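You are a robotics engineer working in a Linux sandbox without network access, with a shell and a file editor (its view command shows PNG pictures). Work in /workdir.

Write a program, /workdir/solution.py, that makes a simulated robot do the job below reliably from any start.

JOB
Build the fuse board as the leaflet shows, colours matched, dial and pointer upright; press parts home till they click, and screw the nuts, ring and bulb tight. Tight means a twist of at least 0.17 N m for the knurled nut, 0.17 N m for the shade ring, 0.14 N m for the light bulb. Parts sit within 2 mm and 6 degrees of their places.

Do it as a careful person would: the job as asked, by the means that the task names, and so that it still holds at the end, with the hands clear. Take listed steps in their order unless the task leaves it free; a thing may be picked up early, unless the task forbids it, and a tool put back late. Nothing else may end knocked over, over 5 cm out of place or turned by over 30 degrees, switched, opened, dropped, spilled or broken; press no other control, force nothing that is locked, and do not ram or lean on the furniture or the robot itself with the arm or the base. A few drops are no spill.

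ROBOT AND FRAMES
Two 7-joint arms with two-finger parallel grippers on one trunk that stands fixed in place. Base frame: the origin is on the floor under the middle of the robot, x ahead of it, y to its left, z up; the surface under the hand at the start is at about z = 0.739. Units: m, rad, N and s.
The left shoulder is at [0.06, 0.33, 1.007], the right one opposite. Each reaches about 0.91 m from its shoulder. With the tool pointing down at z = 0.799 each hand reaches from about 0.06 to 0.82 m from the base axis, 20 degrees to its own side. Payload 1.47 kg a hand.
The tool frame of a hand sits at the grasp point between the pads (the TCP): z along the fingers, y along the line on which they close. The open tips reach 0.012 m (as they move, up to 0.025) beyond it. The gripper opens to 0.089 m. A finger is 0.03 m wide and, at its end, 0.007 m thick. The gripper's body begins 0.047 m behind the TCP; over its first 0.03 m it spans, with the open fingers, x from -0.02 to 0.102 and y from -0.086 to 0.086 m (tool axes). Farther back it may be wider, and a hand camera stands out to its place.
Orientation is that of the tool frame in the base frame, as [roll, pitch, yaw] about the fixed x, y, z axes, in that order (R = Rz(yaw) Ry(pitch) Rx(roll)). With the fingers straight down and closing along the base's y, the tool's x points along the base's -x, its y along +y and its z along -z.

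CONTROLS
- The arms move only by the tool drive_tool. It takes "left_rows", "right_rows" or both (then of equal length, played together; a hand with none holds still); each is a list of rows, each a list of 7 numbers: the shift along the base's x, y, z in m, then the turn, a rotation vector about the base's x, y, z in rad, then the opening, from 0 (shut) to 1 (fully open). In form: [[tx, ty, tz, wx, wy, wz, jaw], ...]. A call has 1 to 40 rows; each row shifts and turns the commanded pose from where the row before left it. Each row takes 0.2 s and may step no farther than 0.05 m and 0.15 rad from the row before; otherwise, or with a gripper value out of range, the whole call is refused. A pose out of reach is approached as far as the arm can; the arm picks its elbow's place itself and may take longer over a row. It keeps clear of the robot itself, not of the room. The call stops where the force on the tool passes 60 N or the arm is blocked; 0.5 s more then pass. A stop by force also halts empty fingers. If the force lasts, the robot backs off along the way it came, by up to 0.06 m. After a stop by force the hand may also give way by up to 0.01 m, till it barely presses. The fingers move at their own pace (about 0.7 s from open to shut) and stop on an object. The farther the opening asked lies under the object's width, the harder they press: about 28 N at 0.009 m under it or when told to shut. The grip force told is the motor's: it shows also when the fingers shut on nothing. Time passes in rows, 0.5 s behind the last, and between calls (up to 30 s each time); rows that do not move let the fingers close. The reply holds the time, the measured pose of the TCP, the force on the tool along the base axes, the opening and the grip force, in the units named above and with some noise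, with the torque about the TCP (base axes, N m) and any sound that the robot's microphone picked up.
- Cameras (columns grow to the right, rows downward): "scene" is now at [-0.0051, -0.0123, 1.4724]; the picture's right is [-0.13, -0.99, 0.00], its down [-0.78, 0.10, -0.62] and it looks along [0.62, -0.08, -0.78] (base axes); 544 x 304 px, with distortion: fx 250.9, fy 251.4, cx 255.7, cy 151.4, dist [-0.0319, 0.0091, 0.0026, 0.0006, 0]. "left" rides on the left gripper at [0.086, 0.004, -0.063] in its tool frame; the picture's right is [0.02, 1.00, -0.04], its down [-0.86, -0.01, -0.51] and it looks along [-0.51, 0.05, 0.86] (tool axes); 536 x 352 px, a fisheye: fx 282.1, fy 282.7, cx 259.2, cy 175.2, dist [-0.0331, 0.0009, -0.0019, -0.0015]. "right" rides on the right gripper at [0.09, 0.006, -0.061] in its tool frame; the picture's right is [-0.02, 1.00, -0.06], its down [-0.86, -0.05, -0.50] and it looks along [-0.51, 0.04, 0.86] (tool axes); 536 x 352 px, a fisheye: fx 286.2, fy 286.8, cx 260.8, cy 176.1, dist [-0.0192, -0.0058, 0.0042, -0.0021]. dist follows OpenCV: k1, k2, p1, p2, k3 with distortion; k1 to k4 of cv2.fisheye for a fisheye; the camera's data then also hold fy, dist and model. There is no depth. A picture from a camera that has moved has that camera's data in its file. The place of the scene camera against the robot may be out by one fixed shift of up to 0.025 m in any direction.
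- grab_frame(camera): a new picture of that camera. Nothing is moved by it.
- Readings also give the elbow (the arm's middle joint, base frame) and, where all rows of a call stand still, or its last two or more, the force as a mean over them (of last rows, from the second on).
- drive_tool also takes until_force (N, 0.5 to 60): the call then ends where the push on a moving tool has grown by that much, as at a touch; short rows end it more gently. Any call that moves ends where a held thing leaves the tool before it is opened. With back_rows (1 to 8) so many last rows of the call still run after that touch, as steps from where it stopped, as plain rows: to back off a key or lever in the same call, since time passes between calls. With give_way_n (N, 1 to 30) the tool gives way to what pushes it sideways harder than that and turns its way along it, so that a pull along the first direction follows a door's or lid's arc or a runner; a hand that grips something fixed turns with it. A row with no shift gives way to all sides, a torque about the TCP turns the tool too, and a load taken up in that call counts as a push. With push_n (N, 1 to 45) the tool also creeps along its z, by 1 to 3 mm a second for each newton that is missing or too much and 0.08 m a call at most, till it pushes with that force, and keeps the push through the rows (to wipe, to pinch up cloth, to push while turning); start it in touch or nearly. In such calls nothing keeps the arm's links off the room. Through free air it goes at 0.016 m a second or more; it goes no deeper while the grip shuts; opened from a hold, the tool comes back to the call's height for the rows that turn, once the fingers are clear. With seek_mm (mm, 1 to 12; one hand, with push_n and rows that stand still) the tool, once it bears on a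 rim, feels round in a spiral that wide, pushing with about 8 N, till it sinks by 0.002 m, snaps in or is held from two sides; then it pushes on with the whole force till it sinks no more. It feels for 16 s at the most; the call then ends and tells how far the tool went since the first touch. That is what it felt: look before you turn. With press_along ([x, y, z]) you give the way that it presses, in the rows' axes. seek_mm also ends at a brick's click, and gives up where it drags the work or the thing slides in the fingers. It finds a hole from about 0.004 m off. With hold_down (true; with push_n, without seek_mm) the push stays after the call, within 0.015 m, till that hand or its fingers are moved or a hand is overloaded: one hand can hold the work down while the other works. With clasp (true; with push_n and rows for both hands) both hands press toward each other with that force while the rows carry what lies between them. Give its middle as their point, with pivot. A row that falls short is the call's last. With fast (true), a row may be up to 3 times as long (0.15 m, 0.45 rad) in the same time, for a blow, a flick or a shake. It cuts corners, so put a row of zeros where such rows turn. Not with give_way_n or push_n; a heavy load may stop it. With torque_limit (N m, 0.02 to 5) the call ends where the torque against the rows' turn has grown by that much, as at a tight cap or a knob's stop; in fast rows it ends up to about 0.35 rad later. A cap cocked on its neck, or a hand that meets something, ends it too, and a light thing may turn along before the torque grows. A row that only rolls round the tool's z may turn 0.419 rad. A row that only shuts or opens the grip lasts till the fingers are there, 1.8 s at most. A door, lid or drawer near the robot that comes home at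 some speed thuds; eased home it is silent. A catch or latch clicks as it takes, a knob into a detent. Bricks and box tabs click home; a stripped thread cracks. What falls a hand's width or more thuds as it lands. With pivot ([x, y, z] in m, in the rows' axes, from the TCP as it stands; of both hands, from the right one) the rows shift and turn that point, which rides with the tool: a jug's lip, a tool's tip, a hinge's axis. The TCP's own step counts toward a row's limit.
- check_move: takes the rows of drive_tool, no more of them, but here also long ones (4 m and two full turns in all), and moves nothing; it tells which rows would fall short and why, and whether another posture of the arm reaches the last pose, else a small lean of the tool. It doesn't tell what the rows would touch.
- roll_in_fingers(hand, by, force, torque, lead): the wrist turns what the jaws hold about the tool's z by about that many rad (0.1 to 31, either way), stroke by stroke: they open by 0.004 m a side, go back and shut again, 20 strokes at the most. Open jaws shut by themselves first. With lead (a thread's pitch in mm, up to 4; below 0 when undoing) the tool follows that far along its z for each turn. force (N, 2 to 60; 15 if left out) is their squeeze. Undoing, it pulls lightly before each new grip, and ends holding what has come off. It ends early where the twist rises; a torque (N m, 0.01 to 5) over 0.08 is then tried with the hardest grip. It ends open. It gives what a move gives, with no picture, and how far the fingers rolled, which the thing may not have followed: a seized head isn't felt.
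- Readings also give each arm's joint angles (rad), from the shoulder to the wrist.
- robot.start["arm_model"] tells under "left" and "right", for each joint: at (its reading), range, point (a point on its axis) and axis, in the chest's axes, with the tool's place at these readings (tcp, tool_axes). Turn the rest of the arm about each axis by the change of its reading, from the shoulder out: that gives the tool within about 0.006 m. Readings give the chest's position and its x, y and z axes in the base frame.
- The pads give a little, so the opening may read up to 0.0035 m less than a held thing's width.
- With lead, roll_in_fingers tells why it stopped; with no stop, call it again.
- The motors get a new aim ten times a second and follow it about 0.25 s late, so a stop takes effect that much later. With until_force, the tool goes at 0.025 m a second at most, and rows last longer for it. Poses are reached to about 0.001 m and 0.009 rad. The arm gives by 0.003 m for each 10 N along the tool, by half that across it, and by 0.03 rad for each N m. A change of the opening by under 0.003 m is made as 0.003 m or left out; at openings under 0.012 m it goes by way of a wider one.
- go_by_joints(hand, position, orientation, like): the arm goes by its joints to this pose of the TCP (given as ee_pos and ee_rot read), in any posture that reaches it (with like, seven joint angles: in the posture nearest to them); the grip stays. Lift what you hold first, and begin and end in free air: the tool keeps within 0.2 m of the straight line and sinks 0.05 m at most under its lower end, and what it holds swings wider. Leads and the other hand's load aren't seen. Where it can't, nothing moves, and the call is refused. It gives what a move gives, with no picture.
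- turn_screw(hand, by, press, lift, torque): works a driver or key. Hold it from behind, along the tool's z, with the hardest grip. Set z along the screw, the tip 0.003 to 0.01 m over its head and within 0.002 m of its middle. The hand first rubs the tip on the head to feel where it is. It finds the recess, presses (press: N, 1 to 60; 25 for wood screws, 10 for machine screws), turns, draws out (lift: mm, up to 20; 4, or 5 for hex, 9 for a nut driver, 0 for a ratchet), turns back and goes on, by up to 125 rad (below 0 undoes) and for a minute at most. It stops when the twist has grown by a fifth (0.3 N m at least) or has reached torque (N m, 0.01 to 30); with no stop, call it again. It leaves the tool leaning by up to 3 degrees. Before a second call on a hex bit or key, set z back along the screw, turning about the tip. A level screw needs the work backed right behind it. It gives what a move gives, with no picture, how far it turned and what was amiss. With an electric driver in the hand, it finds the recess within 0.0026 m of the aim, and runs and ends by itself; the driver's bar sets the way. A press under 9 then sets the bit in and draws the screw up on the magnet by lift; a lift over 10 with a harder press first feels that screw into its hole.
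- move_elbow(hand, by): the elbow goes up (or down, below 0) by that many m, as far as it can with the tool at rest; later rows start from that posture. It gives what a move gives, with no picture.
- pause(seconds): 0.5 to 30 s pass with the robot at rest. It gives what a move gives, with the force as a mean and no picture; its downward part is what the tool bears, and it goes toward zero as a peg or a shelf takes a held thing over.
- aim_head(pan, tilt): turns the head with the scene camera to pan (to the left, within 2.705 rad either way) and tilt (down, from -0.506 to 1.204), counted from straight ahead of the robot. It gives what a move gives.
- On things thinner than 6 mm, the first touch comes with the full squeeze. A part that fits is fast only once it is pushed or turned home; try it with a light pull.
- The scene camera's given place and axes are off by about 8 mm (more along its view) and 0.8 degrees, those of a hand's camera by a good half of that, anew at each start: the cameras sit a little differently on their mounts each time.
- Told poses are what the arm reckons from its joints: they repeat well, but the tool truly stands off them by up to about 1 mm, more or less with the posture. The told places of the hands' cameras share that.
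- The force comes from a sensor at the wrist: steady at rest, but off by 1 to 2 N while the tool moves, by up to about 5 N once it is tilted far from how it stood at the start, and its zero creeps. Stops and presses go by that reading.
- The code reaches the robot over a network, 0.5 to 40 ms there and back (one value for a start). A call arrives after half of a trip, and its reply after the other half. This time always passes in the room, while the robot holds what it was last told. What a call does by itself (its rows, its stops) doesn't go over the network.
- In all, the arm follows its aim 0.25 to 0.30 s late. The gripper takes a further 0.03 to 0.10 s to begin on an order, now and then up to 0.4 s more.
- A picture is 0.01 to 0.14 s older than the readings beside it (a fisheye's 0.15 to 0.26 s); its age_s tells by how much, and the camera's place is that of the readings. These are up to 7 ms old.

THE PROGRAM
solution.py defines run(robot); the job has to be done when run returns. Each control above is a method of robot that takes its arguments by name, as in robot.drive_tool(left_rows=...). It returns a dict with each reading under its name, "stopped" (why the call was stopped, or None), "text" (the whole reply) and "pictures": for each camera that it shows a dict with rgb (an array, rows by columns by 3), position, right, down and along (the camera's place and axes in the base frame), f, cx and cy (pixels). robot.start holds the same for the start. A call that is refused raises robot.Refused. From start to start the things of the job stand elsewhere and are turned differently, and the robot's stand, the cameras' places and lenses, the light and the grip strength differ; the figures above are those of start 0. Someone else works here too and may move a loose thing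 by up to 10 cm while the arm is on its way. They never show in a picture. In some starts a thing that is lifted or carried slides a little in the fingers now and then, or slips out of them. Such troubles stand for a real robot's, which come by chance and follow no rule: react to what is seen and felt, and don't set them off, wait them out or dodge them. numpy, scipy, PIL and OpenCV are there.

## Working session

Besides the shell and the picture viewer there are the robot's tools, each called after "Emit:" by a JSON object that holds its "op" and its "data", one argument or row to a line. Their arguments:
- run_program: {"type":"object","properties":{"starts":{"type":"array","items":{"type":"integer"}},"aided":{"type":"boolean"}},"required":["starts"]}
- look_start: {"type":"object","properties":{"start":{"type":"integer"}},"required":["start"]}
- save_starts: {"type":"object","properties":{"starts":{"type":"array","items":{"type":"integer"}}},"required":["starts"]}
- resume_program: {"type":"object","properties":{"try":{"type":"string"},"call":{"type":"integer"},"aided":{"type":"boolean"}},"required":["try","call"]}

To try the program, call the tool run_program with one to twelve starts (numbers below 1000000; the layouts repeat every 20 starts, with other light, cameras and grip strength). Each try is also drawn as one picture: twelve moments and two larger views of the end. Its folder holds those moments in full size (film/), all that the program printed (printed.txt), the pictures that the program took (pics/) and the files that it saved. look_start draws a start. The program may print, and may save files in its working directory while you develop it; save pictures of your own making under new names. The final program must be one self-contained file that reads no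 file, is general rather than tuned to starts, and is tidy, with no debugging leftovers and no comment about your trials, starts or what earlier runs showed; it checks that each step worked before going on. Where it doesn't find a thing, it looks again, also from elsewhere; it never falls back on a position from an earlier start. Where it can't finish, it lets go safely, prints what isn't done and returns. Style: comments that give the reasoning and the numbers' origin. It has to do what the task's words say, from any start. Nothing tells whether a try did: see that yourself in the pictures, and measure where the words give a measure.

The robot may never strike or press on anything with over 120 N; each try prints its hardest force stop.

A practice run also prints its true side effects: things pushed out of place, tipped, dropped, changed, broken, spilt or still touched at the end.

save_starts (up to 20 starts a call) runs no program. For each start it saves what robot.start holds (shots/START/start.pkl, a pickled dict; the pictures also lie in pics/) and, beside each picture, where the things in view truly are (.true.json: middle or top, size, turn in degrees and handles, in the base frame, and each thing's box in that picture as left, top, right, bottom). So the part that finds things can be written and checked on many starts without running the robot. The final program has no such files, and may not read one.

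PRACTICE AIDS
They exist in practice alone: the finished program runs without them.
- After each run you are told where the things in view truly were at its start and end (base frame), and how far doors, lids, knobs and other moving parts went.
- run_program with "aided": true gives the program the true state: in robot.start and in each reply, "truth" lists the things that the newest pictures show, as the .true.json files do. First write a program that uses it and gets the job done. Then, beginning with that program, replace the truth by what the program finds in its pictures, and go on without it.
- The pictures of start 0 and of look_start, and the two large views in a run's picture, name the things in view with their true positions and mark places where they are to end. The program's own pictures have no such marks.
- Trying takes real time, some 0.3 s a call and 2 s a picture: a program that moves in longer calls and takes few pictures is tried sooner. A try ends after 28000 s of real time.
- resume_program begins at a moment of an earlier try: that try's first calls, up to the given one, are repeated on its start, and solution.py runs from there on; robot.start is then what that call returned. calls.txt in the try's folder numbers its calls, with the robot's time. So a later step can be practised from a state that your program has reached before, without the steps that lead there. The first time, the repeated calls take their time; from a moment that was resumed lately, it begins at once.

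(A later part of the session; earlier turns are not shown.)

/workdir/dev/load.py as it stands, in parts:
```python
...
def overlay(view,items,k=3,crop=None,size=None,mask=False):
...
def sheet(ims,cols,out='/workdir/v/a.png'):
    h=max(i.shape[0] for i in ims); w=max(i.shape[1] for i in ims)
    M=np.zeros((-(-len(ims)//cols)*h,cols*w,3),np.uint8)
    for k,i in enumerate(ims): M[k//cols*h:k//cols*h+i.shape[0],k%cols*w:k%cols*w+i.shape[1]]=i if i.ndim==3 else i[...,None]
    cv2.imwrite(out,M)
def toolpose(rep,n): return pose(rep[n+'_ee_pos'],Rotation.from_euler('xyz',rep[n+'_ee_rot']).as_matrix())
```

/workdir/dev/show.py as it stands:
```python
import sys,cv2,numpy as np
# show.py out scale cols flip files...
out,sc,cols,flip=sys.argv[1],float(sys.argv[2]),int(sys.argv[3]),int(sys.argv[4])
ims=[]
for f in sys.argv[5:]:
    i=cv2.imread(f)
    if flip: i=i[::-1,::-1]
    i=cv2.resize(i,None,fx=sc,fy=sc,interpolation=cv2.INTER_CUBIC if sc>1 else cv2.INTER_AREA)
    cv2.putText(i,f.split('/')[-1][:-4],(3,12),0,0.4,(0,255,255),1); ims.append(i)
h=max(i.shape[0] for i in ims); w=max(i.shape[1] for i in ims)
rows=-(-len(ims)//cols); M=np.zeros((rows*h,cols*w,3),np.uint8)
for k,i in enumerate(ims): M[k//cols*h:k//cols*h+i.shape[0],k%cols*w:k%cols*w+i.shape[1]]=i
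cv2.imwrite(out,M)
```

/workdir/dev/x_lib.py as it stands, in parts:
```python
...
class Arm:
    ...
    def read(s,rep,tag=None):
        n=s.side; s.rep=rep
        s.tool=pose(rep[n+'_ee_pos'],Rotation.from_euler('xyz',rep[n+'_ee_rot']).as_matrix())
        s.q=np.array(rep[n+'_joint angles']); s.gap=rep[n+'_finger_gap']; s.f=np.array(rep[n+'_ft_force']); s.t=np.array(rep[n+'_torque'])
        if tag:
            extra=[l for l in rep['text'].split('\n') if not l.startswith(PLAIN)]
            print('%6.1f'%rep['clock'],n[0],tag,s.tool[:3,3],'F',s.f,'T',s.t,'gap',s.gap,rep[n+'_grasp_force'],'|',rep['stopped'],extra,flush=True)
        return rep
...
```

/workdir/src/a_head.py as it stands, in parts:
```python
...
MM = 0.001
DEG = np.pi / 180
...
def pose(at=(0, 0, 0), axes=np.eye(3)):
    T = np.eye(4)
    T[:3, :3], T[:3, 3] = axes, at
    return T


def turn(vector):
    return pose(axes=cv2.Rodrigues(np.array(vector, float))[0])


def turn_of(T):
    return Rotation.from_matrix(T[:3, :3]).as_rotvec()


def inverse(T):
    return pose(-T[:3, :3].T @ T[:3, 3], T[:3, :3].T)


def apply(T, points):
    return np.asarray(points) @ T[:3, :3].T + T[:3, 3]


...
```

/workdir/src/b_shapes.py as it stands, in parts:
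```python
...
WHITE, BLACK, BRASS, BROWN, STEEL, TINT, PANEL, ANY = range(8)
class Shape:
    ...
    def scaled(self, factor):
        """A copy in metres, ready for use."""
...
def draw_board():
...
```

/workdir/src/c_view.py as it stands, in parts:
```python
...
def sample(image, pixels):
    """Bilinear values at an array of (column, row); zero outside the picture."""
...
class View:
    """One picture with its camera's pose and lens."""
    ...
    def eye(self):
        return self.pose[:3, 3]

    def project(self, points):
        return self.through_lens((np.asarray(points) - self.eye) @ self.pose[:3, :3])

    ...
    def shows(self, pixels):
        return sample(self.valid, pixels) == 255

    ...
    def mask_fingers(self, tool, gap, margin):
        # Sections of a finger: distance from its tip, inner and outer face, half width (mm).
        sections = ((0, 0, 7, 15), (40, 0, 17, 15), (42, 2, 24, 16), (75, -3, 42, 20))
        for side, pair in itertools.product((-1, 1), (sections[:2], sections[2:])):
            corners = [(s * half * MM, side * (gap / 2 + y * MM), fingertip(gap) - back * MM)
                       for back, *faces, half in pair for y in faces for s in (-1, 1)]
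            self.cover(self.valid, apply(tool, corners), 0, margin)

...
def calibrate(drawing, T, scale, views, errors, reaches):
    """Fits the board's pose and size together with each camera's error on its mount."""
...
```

```bash
cd /workdir; cat > t.py <<'E'
exec(open('dev/load.py').read())
ims=[]
for s,B,k in ((5,pose((.596,-.096,.732))@turn(-90*DEG*Z),.345/.33),(33,pose((.443,.147,.735))@turn(-1*DEG*Z),.315/.33)):
    L=pickle.load(open(f'runs/007_start{s}/log.pkl','rb'))
    vs=[]
    for tag,g,r in L:
        if tag=='cal':
            v=View(g['pictures']['right'],'right'); v.mask_fingers(toolpose(r,'right'),r['right_finger_gap'],4); vs.append(v); print(g['pictures']['right']['age_s'],(inverse(toolpose(r,'right'))@v.told)[:3,3])
    E={'right':np.eye(4)}
    B2,k2=calibrate(draw_board(),B,k,vs,E,(10,8,6,4,3,2,2,2)); print(B2[:3,3],k2,E['right'][:3,3]/MM,turn_of(E['right'])/DEG)
    ims+=[overlay(v,[(draw_board().scaled(k2),B2)],1.2) for v in vs[:3]]
sheet(ims,3)
E
python3 t.py; ls runs/003_start0/pics | head -50 | tr '\n' ' '
```

```text
0.193 [ 0.0849  0.0024 -0.064 ]
0.217 [ 0.085   0.0025 -0.0643]
0.2 [ 0.085   0.0027 -0.064 ]
0.217 [ 0.0848  0.0026 -0.0643]
[ 0.597  -0.0953  0.7296] 1.0735765564610322 [ 0.7517 -1.1212  0.0412] [0.1629 0.1698 0.1722]
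0.19 [ 0.0904  0.0024 -0.0627]
0.201 [ 0.0903  0.0025 -0.0626]
0.196 [ 0.0905  0.0022 -0.0626]
0.184 [ 0.0907  0.0023 -0.0628]
[0.4427 0.1473 0.7363] 0.9658456407615036 [ 3.3404 -1.9013 -1.4832] [ 0.1073 -0.0025  0.2773]
000_left.json 000_left.png 000_right.json 000_right.png 000_scene.json 000_scene.png 003_left.json 003_left.png 007_left.json 007_left.png 010_left.json 010_left.png 013_left.json 013_left.png 017_left.json 017_left.png 021_left.json 021_left.png 024_left.json 024_left.png 028_left.json 028_left.png 031_left.json 031_left.png 035_left.json 035_left.png 038_left.json 038_left.png 042_left.json 042_left.png 045_left.json 045_left.png 
```

View /workdir/v/a.png

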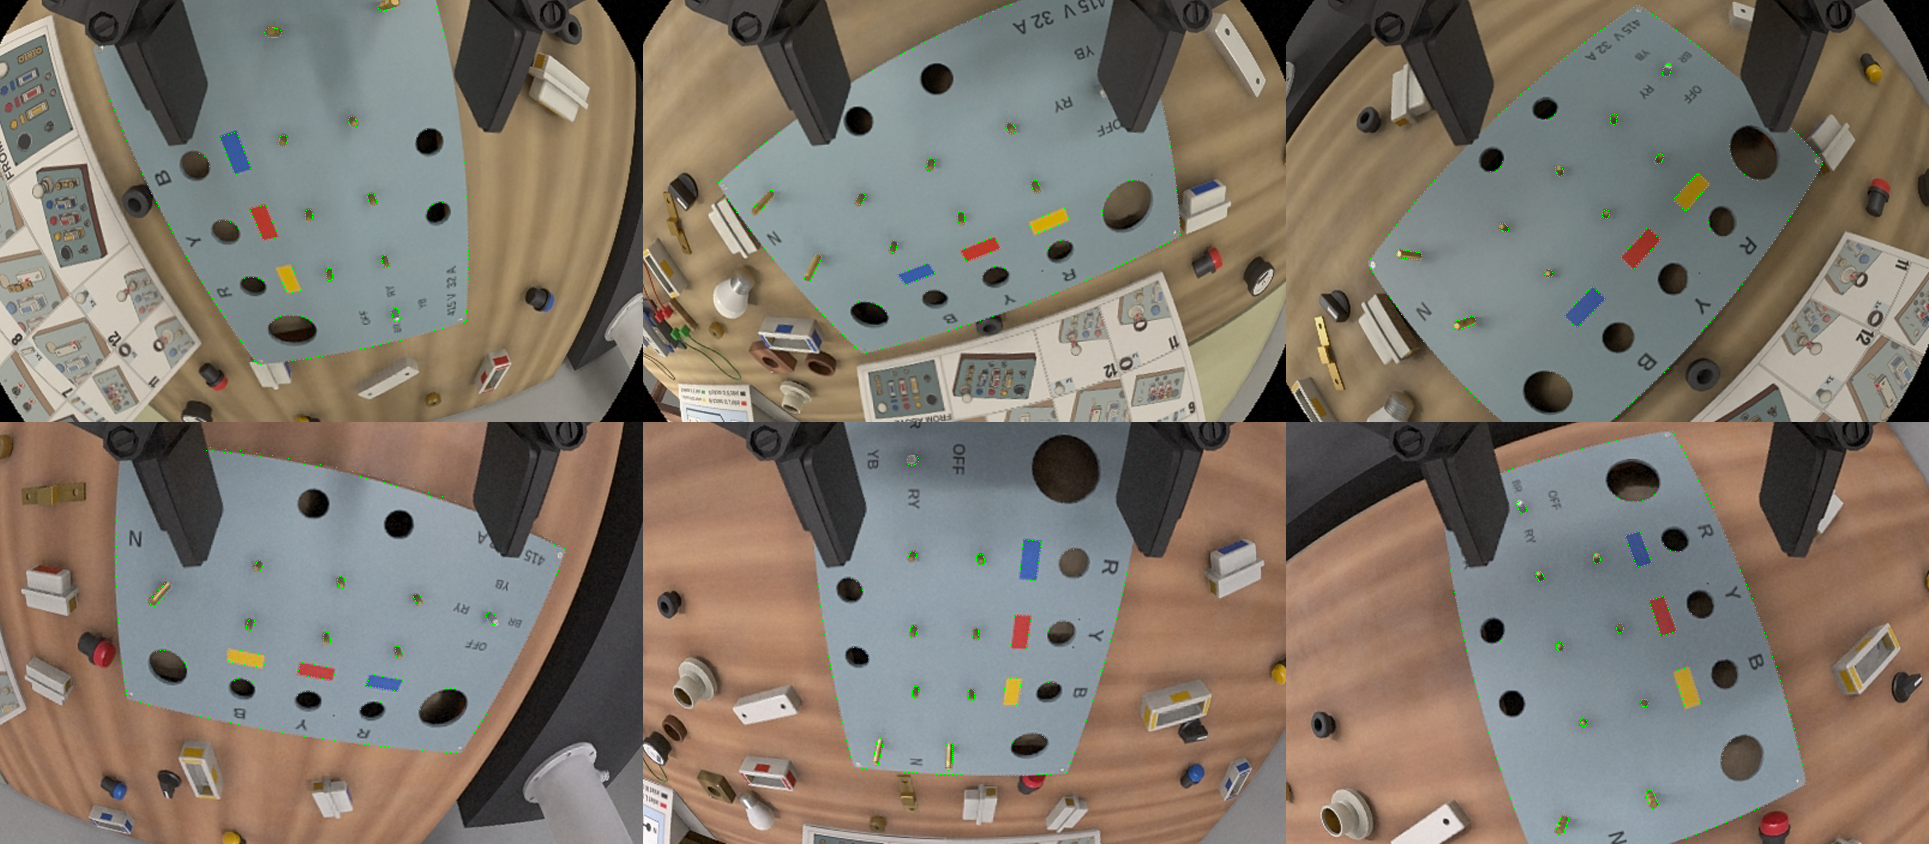

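View /workdir/v/l.png

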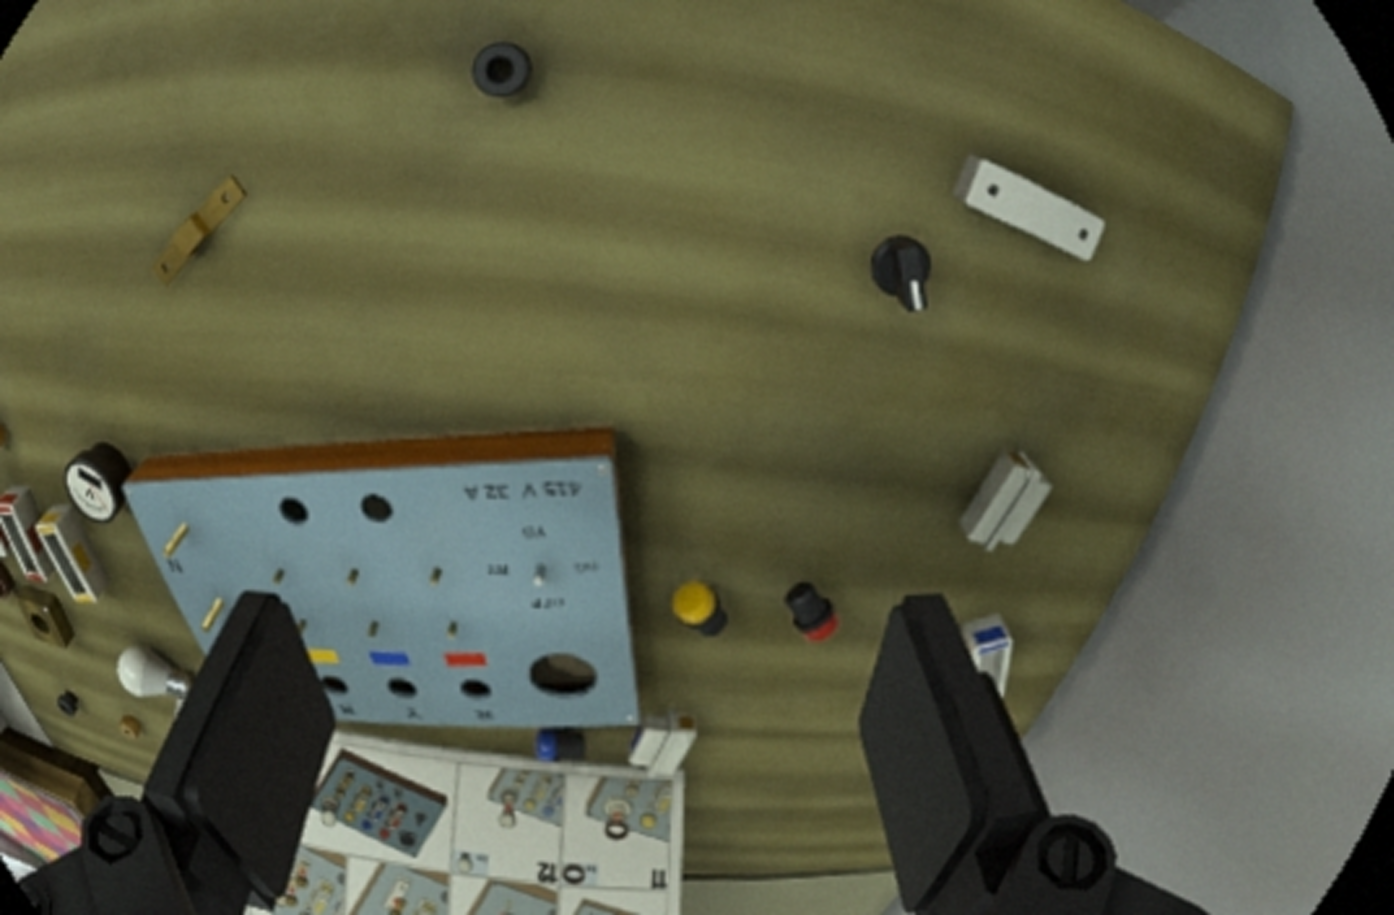

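```bash
cd /workdir; ls runs/002_start0/pics/*.png | tr '\n' ' '; python3 dev/show.py v/a.png 0.45 6 1 runs/002_start0/pics/*left.png runs/003_start0/pics/0[0-2]*left.png
```

```text
runs/002_start0/pics/000_left.png runs/002_start0/pics/000_right.png runs/002_start0/pics/000_scene.png 
```

View /workdir/v/a.png

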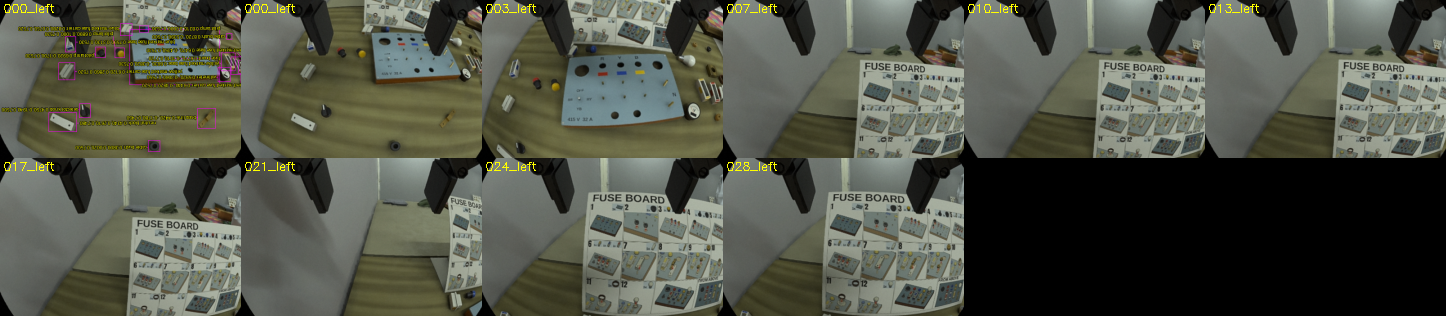

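```bash
cd /workdir; python3 dev/show.py v/a.png 1.6 2 1 runs/003_start0/pics/024_left.png runs/003_start0/pics/03[58]_left.png runs/003_start0/pics/045_left.png
```

```text
(no output)
```

View /workdir/v/a.png

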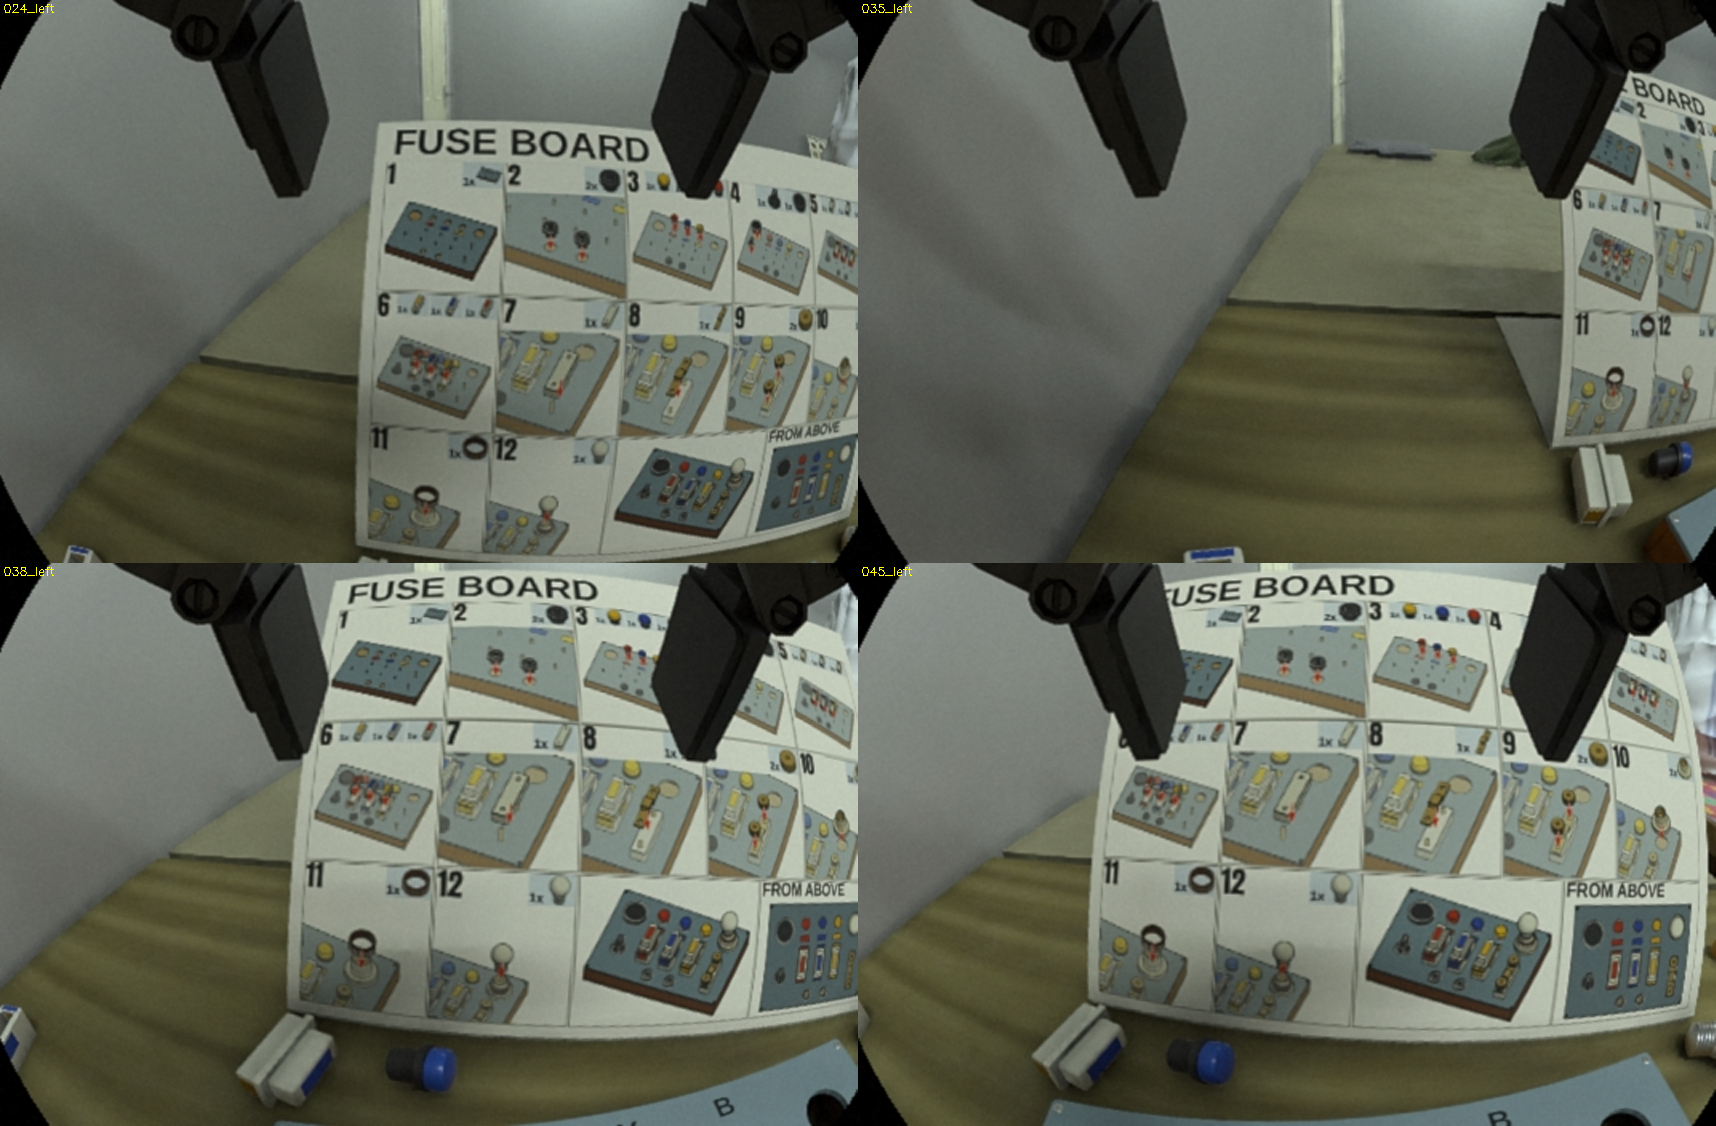

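```bash
cd /workdir; cat > t.py <<'E'
exec(open('dev/load.py').read())
for s,B,k in ((5,pose((.596,-.096,.732))@turn(-90*DEG*Z),.345/.33),(33,pose((.443,.147,.735))@turn(-1*DEG*Z),.315/.33)):
    L=pickle.load(open(f'runs/007_start{s}/log.pkl','rb')); sh=draw_board().scaled(k)
    W=np.array([(x,y,.735) for x in np.arange(.33,.46,.01) for y in np.arange(-.4,-.1,.01)])
    for tag,g,r in L[:13]:
        v=View(g['pictures']['right'],'right'); v.mask_fingers(toolpose(r,'right'),r['right_finger_gap'],4)
        p=v.project(apply(B,sh.skin[(sh.skin[:,7]==PANEL)&(sh.skin[:,5]>.9),:3])); p=p[v.shows(p)]
        w=v.project(W); w=w[v.shows(w)]
        print(tag,np.median(sample(v.rgb,p),0) if len(p)>20 else '',np.median(sample(v.rgb,w),0) if len(w)>20 else '',v.rgb[v.valid>0].mean().round())
P=[]
for s in range(20):
    st=pickle.load(open(f'shots/{s}/start.pkl','rb'))
    for c in ('scene','left','right'):
        for t in json.load(open(f'shots/{s}/pics/000_{c}.true.json'))['things']:
            if any(n in t['name'] for n in ('fuse base','carrier','lamp','block','link','nut','bush','ring','bulb','volt','knob')) and 'stand' not in t['name'] and 'wiring' not in t['name']: P.append(t['centre'])
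P=np.array(P); print(P.min(0),P.max(0))
E
python3 t.py
```

```text
cal [103. 119. 120.] [130.5 108.5  75. ] 107.0
cal [108. 124. 126.] [145.5 119.   85. ] 111.0
cal [ 86.  99. 100.] [118.  97.  69.] 89.0
cal [105. 120. 122.] [139. 115.  83.] 107.0
bush [102. 119. 121.] [115.  94.  66.] 79.0
hover bush [ 90. 102. 104.] [109.5  89.5  64. ] 84.0
t bush [ 96. 109. 111.] [120. 100.  72.] 93.0
knob [ 99. 113. 114.] [121.  98.  67.] 95.0
hover knob [ 99. 109. 110.] [135.  116.   89.5] 85.0
t knob [100. 112. 113.] [133. 114.  86.] 87.0
base [105. 121. 122.] [120.  97.  65.] 90.0
hover base [85. 96. 97.] [121. 105.  78.] 80.0
t base [ 92. 103. 104.] [126.  108.5  81. ] 88.0
cal [116. 130. 140.]  98.0
cal [119. 134. 144.] [153. 106.  79.] 107.0
cal [105. 116. 124.] [147. 104.  82.] 100.0
cal [117. 130. 140.]  101.0
block  [156.  112.   89.5] 105.0
hover block [115. 127. 135.] [142. 103.  86.] 98.0
t block [114. 125. 133.]  97.0
nut [91. 96. 96.] [149. 105.  80.] 102.0
hover nut [122. 136. 146.] [168. 122.  97.] 103.0
t nut [113. 126. 135.] [164. 121.  96.] 93.0
t nut [117. 131. 140.] [168. 124.  98.] 95.0
t nut [106. 119. 128.]  94.0
t nut [124. 140. 151.]  114.0
[ 0.258 -0.539  0.736] [0.923 0.669 0.767]
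```

```bash
cd /workdir; cat > t.py <<'E'
exec(open('dev/load.py').read())
G=np.stack(np.meshgrid(np.arange(.1,1.2,.005),np.arange(-.9,.9,.005),[.739],indexing='ij'),-1)[:,:,0]
def tones(rgb):
    t=np.log(cv2.GaussianBlur(rgb.astype('f4'),(0,0),1.0)+6)
    return t@np.array([[1,0,1/3],[-1,1,1/3],[0,-1,1/3]],'f4')
ims=[]
for s in range(40):
    st=pickle.load(open(f'shots/{s}/start.pkl','rb')); out=[]
    for n in ('scene','left'):
        v=View(st['pictures'][n],n)
        if n!='scene': v.mask_fingers(toolpose(st,n),.089,10)
        p=v.project(G); ok=v.shows(p); t=sample(tones(v.rgb),p)
        sure=ok&(G[...,0]>.33)&(G[...,0]<.55)&(G[...,1]>-.45)&(G[...,1]<.33)
        c=t[sure]; warm=c[:,0]+c[:,1]; m=np.median(c[warm>np.median(warm)],0)
        for _ in range(3): m=np.median(c[np.linalg.norm((c-m)[:,:2],axis=1)<.12],0)
        wood=ok&(np.linalg.norm((t-m)[...,:2],axis=2)<.11)&(np.abs(t[...,2]-m[2])<.7)
        wood=cv2.morphologyEx(wood.astype('u1'),cv2.MORPH_OPEN,np.ones((5,5)))
        nl,lab,stats,_=cv2.connectedComponentsWithStats(wood); big=lab==1+stats[1:,4].argmax()
        rows=np.flatnonzero(big.any(1)); ys=np.array([G[r,np.flatnonzero(big[r])[-1],1] for r in rows]); xs=G[rows,0,0]
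        best=(-1e9,)
        for a in np.arange(-20,20,.5)*DEG:
            d=(ys-.33)*np.cos(a)-(xs-.06)*np.sin(a); e=d[:,None]-d
            sc=np.exp(-(e/.005)**2).sum(0)-2*(e>.012).sum(0); i=sc.argmax()
            best=max(best,(sc[i],a/DEG,d[i],d[i]/np.cos(a)+.33+.44*np.tan(a)))
        out+=best
        if s<10: im=sample(v.rgb,p)[...,::-1].copy(); im[big,1]=200; ims.append(im[::-1,::-1])
    print(s,np.round(out,3),st['left_elbow'])
sheet(ims,4)
E
python3 t.py
```

```text
0 [141.258  -6.      0.179   0.464  80.935  -7.      0.16    0.437] [0.109, 0.297, 1.2989]
1 [141.473   1.5     0.176   0.517  77.813   1.5     0.191   0.532] [0.0751, 0.335, 1.304]
2 [141.889   6.5     0.206   0.587 116.018   6.5     0.203   0.585] [0.04, 0.375, 1.3008]
3 [ 76.368   0.      0.295   0.625 101.773   1.      0.263   0.601] [0.0272, 0.4929, 1.2539]
4 [142.055   2.      0.177   0.522  91.052   2.5     0.16    0.509] [0.0728, 0.3409, 1.3039]
5 [109.249  -2.      0.143   0.458  94.351  -2.5     0.121   0.432] [0.0191, 0.348, 1.3009]
6 [80.534  1.     0.281  0.618 71.412  1.5    0.254  0.595] [0.0501, 0.4729, 1.268]
7 [82.94  -1.     0.21   0.532 73.     0.     0.2    0.53 ] [0.0191, 0.383, 1.2971]
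8 [144.844   3.5     0.412   0.769 103.445   3.      0.404   0.758] [0.036, 0.4798, 1.2631]
9 [87.187 -4.     0.275  0.575 85.044 -4.     0.296  0.595] [0.0622, 0.4401, 1.2838]
10 [138.086  -2.5     0.274   0.585  90.109  -1.5     0.241   0.56 ] [0.0751, 0.408, 1.2939]
11 [139.722  -7.      0.347   0.625  89.766  -6.      0.322   0.608] [0.046, 0.365, 1.3018]
12 [93.772  1.     0.26   0.598 92.     0.     0.245  0.575] [0.114, 0.4911, 1.2521]
13 [120.717   0.5     0.348   0.682  98.24    1.      0.304   0.642] [0.1101, 0.5051, 1.2419]
14 [127.321  -2.5     0.227   0.538  69.65   -2.      0.21    0.524] [0.0679, 0.346, 1.3039]
15 [136.685  -2.      0.222   0.537  75.742  -3.      0.197   0.504] [0.076, 0.3281, 1.3041]
16 [142.02   -1.      0.163   0.485  93.679   0.      0.15    0.48 ] [0.0531, 0.3519, 1.304]
17 [124.62    1.      0.134   0.472  73.602   2.      0.149   0.495] [0.0671, 0.321, 1.3041]
18 [108.245  -3.      0.261   0.569  91.946  -2.      0.264   0.579] [0.035, 0.433, 1.2849]
19 [139.618   4.      0.239   0.6    94.287   3.      0.208   0.562] [0.0731, 0.415, 1.2919]
20 [144.795  -6.      0.167   0.452  97.558  -7.      0.154   0.431] [0.1739, 0.2751, 1.2771]
21 [143.402   2.      0.217   0.563  83.782   2.      0.187   0.533] [0.0659, 0.352, 1.3039]
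22 [128.067   6.      0.208   0.585  63.55    6.5     0.213   0.595] [0.074, 0.4069, 1.294]
23 [92.691  1.     0.279  0.617 80.521  1.     0.246  0.584] [0.0151, 0.491, 1.2539]
24 [148.7     1.      0.176   0.513 107.127   0.5     0.174   0.508] [0.0671, 0.336, 1.305]
25 [95.962 -2.     0.128  0.443 70.813 -2.5    0.13   0.44 ] [0.0851, 0.33, 1.304]
26 [126.582   1.5     0.276   0.618  88.539   1.      0.263   0.601] [0.0671, 0.4241, 1.2889]
27 [ 52.778  -1.5     0.216   0.535 102.293  -1.      0.193   0.515] [0.1291, 0.2113, 1.271]
28 [134.309   3.      0.407   0.761 121.836   3.      0.4     0.753] [0.066, 0.5181, 1.237]
29 [114.41   -3.5     0.286   0.59   38.265  -3.      0.269   0.576] [0.0561, 0.3702, 1.3021]
30 [138.33   -2.      0.252   0.567 107.992  -2.      0.269   0.584] [0.087, 0.3931, 1.297]
31 [113.444  -7.5     0.342   0.617  79.546  -5.5     0.32    0.609] [0.071, 0.4201, 1.291]
32 [101.      0.      0.235   0.565  37.376   2.     -0.386  -0.041] [0.054, 0.449, 1.2798]
33 [149.329   0.      0.3     0.63   61.406   1.      0.316   0.654] [0.068, 0.4211, 1.2899]
34 [80.358 -3.5    0.201  0.504 66.804 -2.     0.212  0.527] [0.0739, 0.424, 1.289]
35 [121.094  -3.      0.224   0.532  88.694  -3.      0.207   0.514] [0.072, 0.3421, 1.3039]
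36 [146.16    0.5     0.169   0.503  99.005  -1.      0.159   0.481] [0.0809, 0.322, 1.3039]
37 [121.778   1.5     0.175   0.517  73.      0.      0.15    0.48 ] [0.0471, 0.3489, 1.304]
38 [132.094  -1.5     0.277   0.596  70.898  -1.5     0.269   0.588] [0.0707, 0.4171, 1.2918]
39 [134.526   3.5     0.232   0.589  84.729   4.      0.22    0.582] [0.082, 0.4149, 1.291]
```

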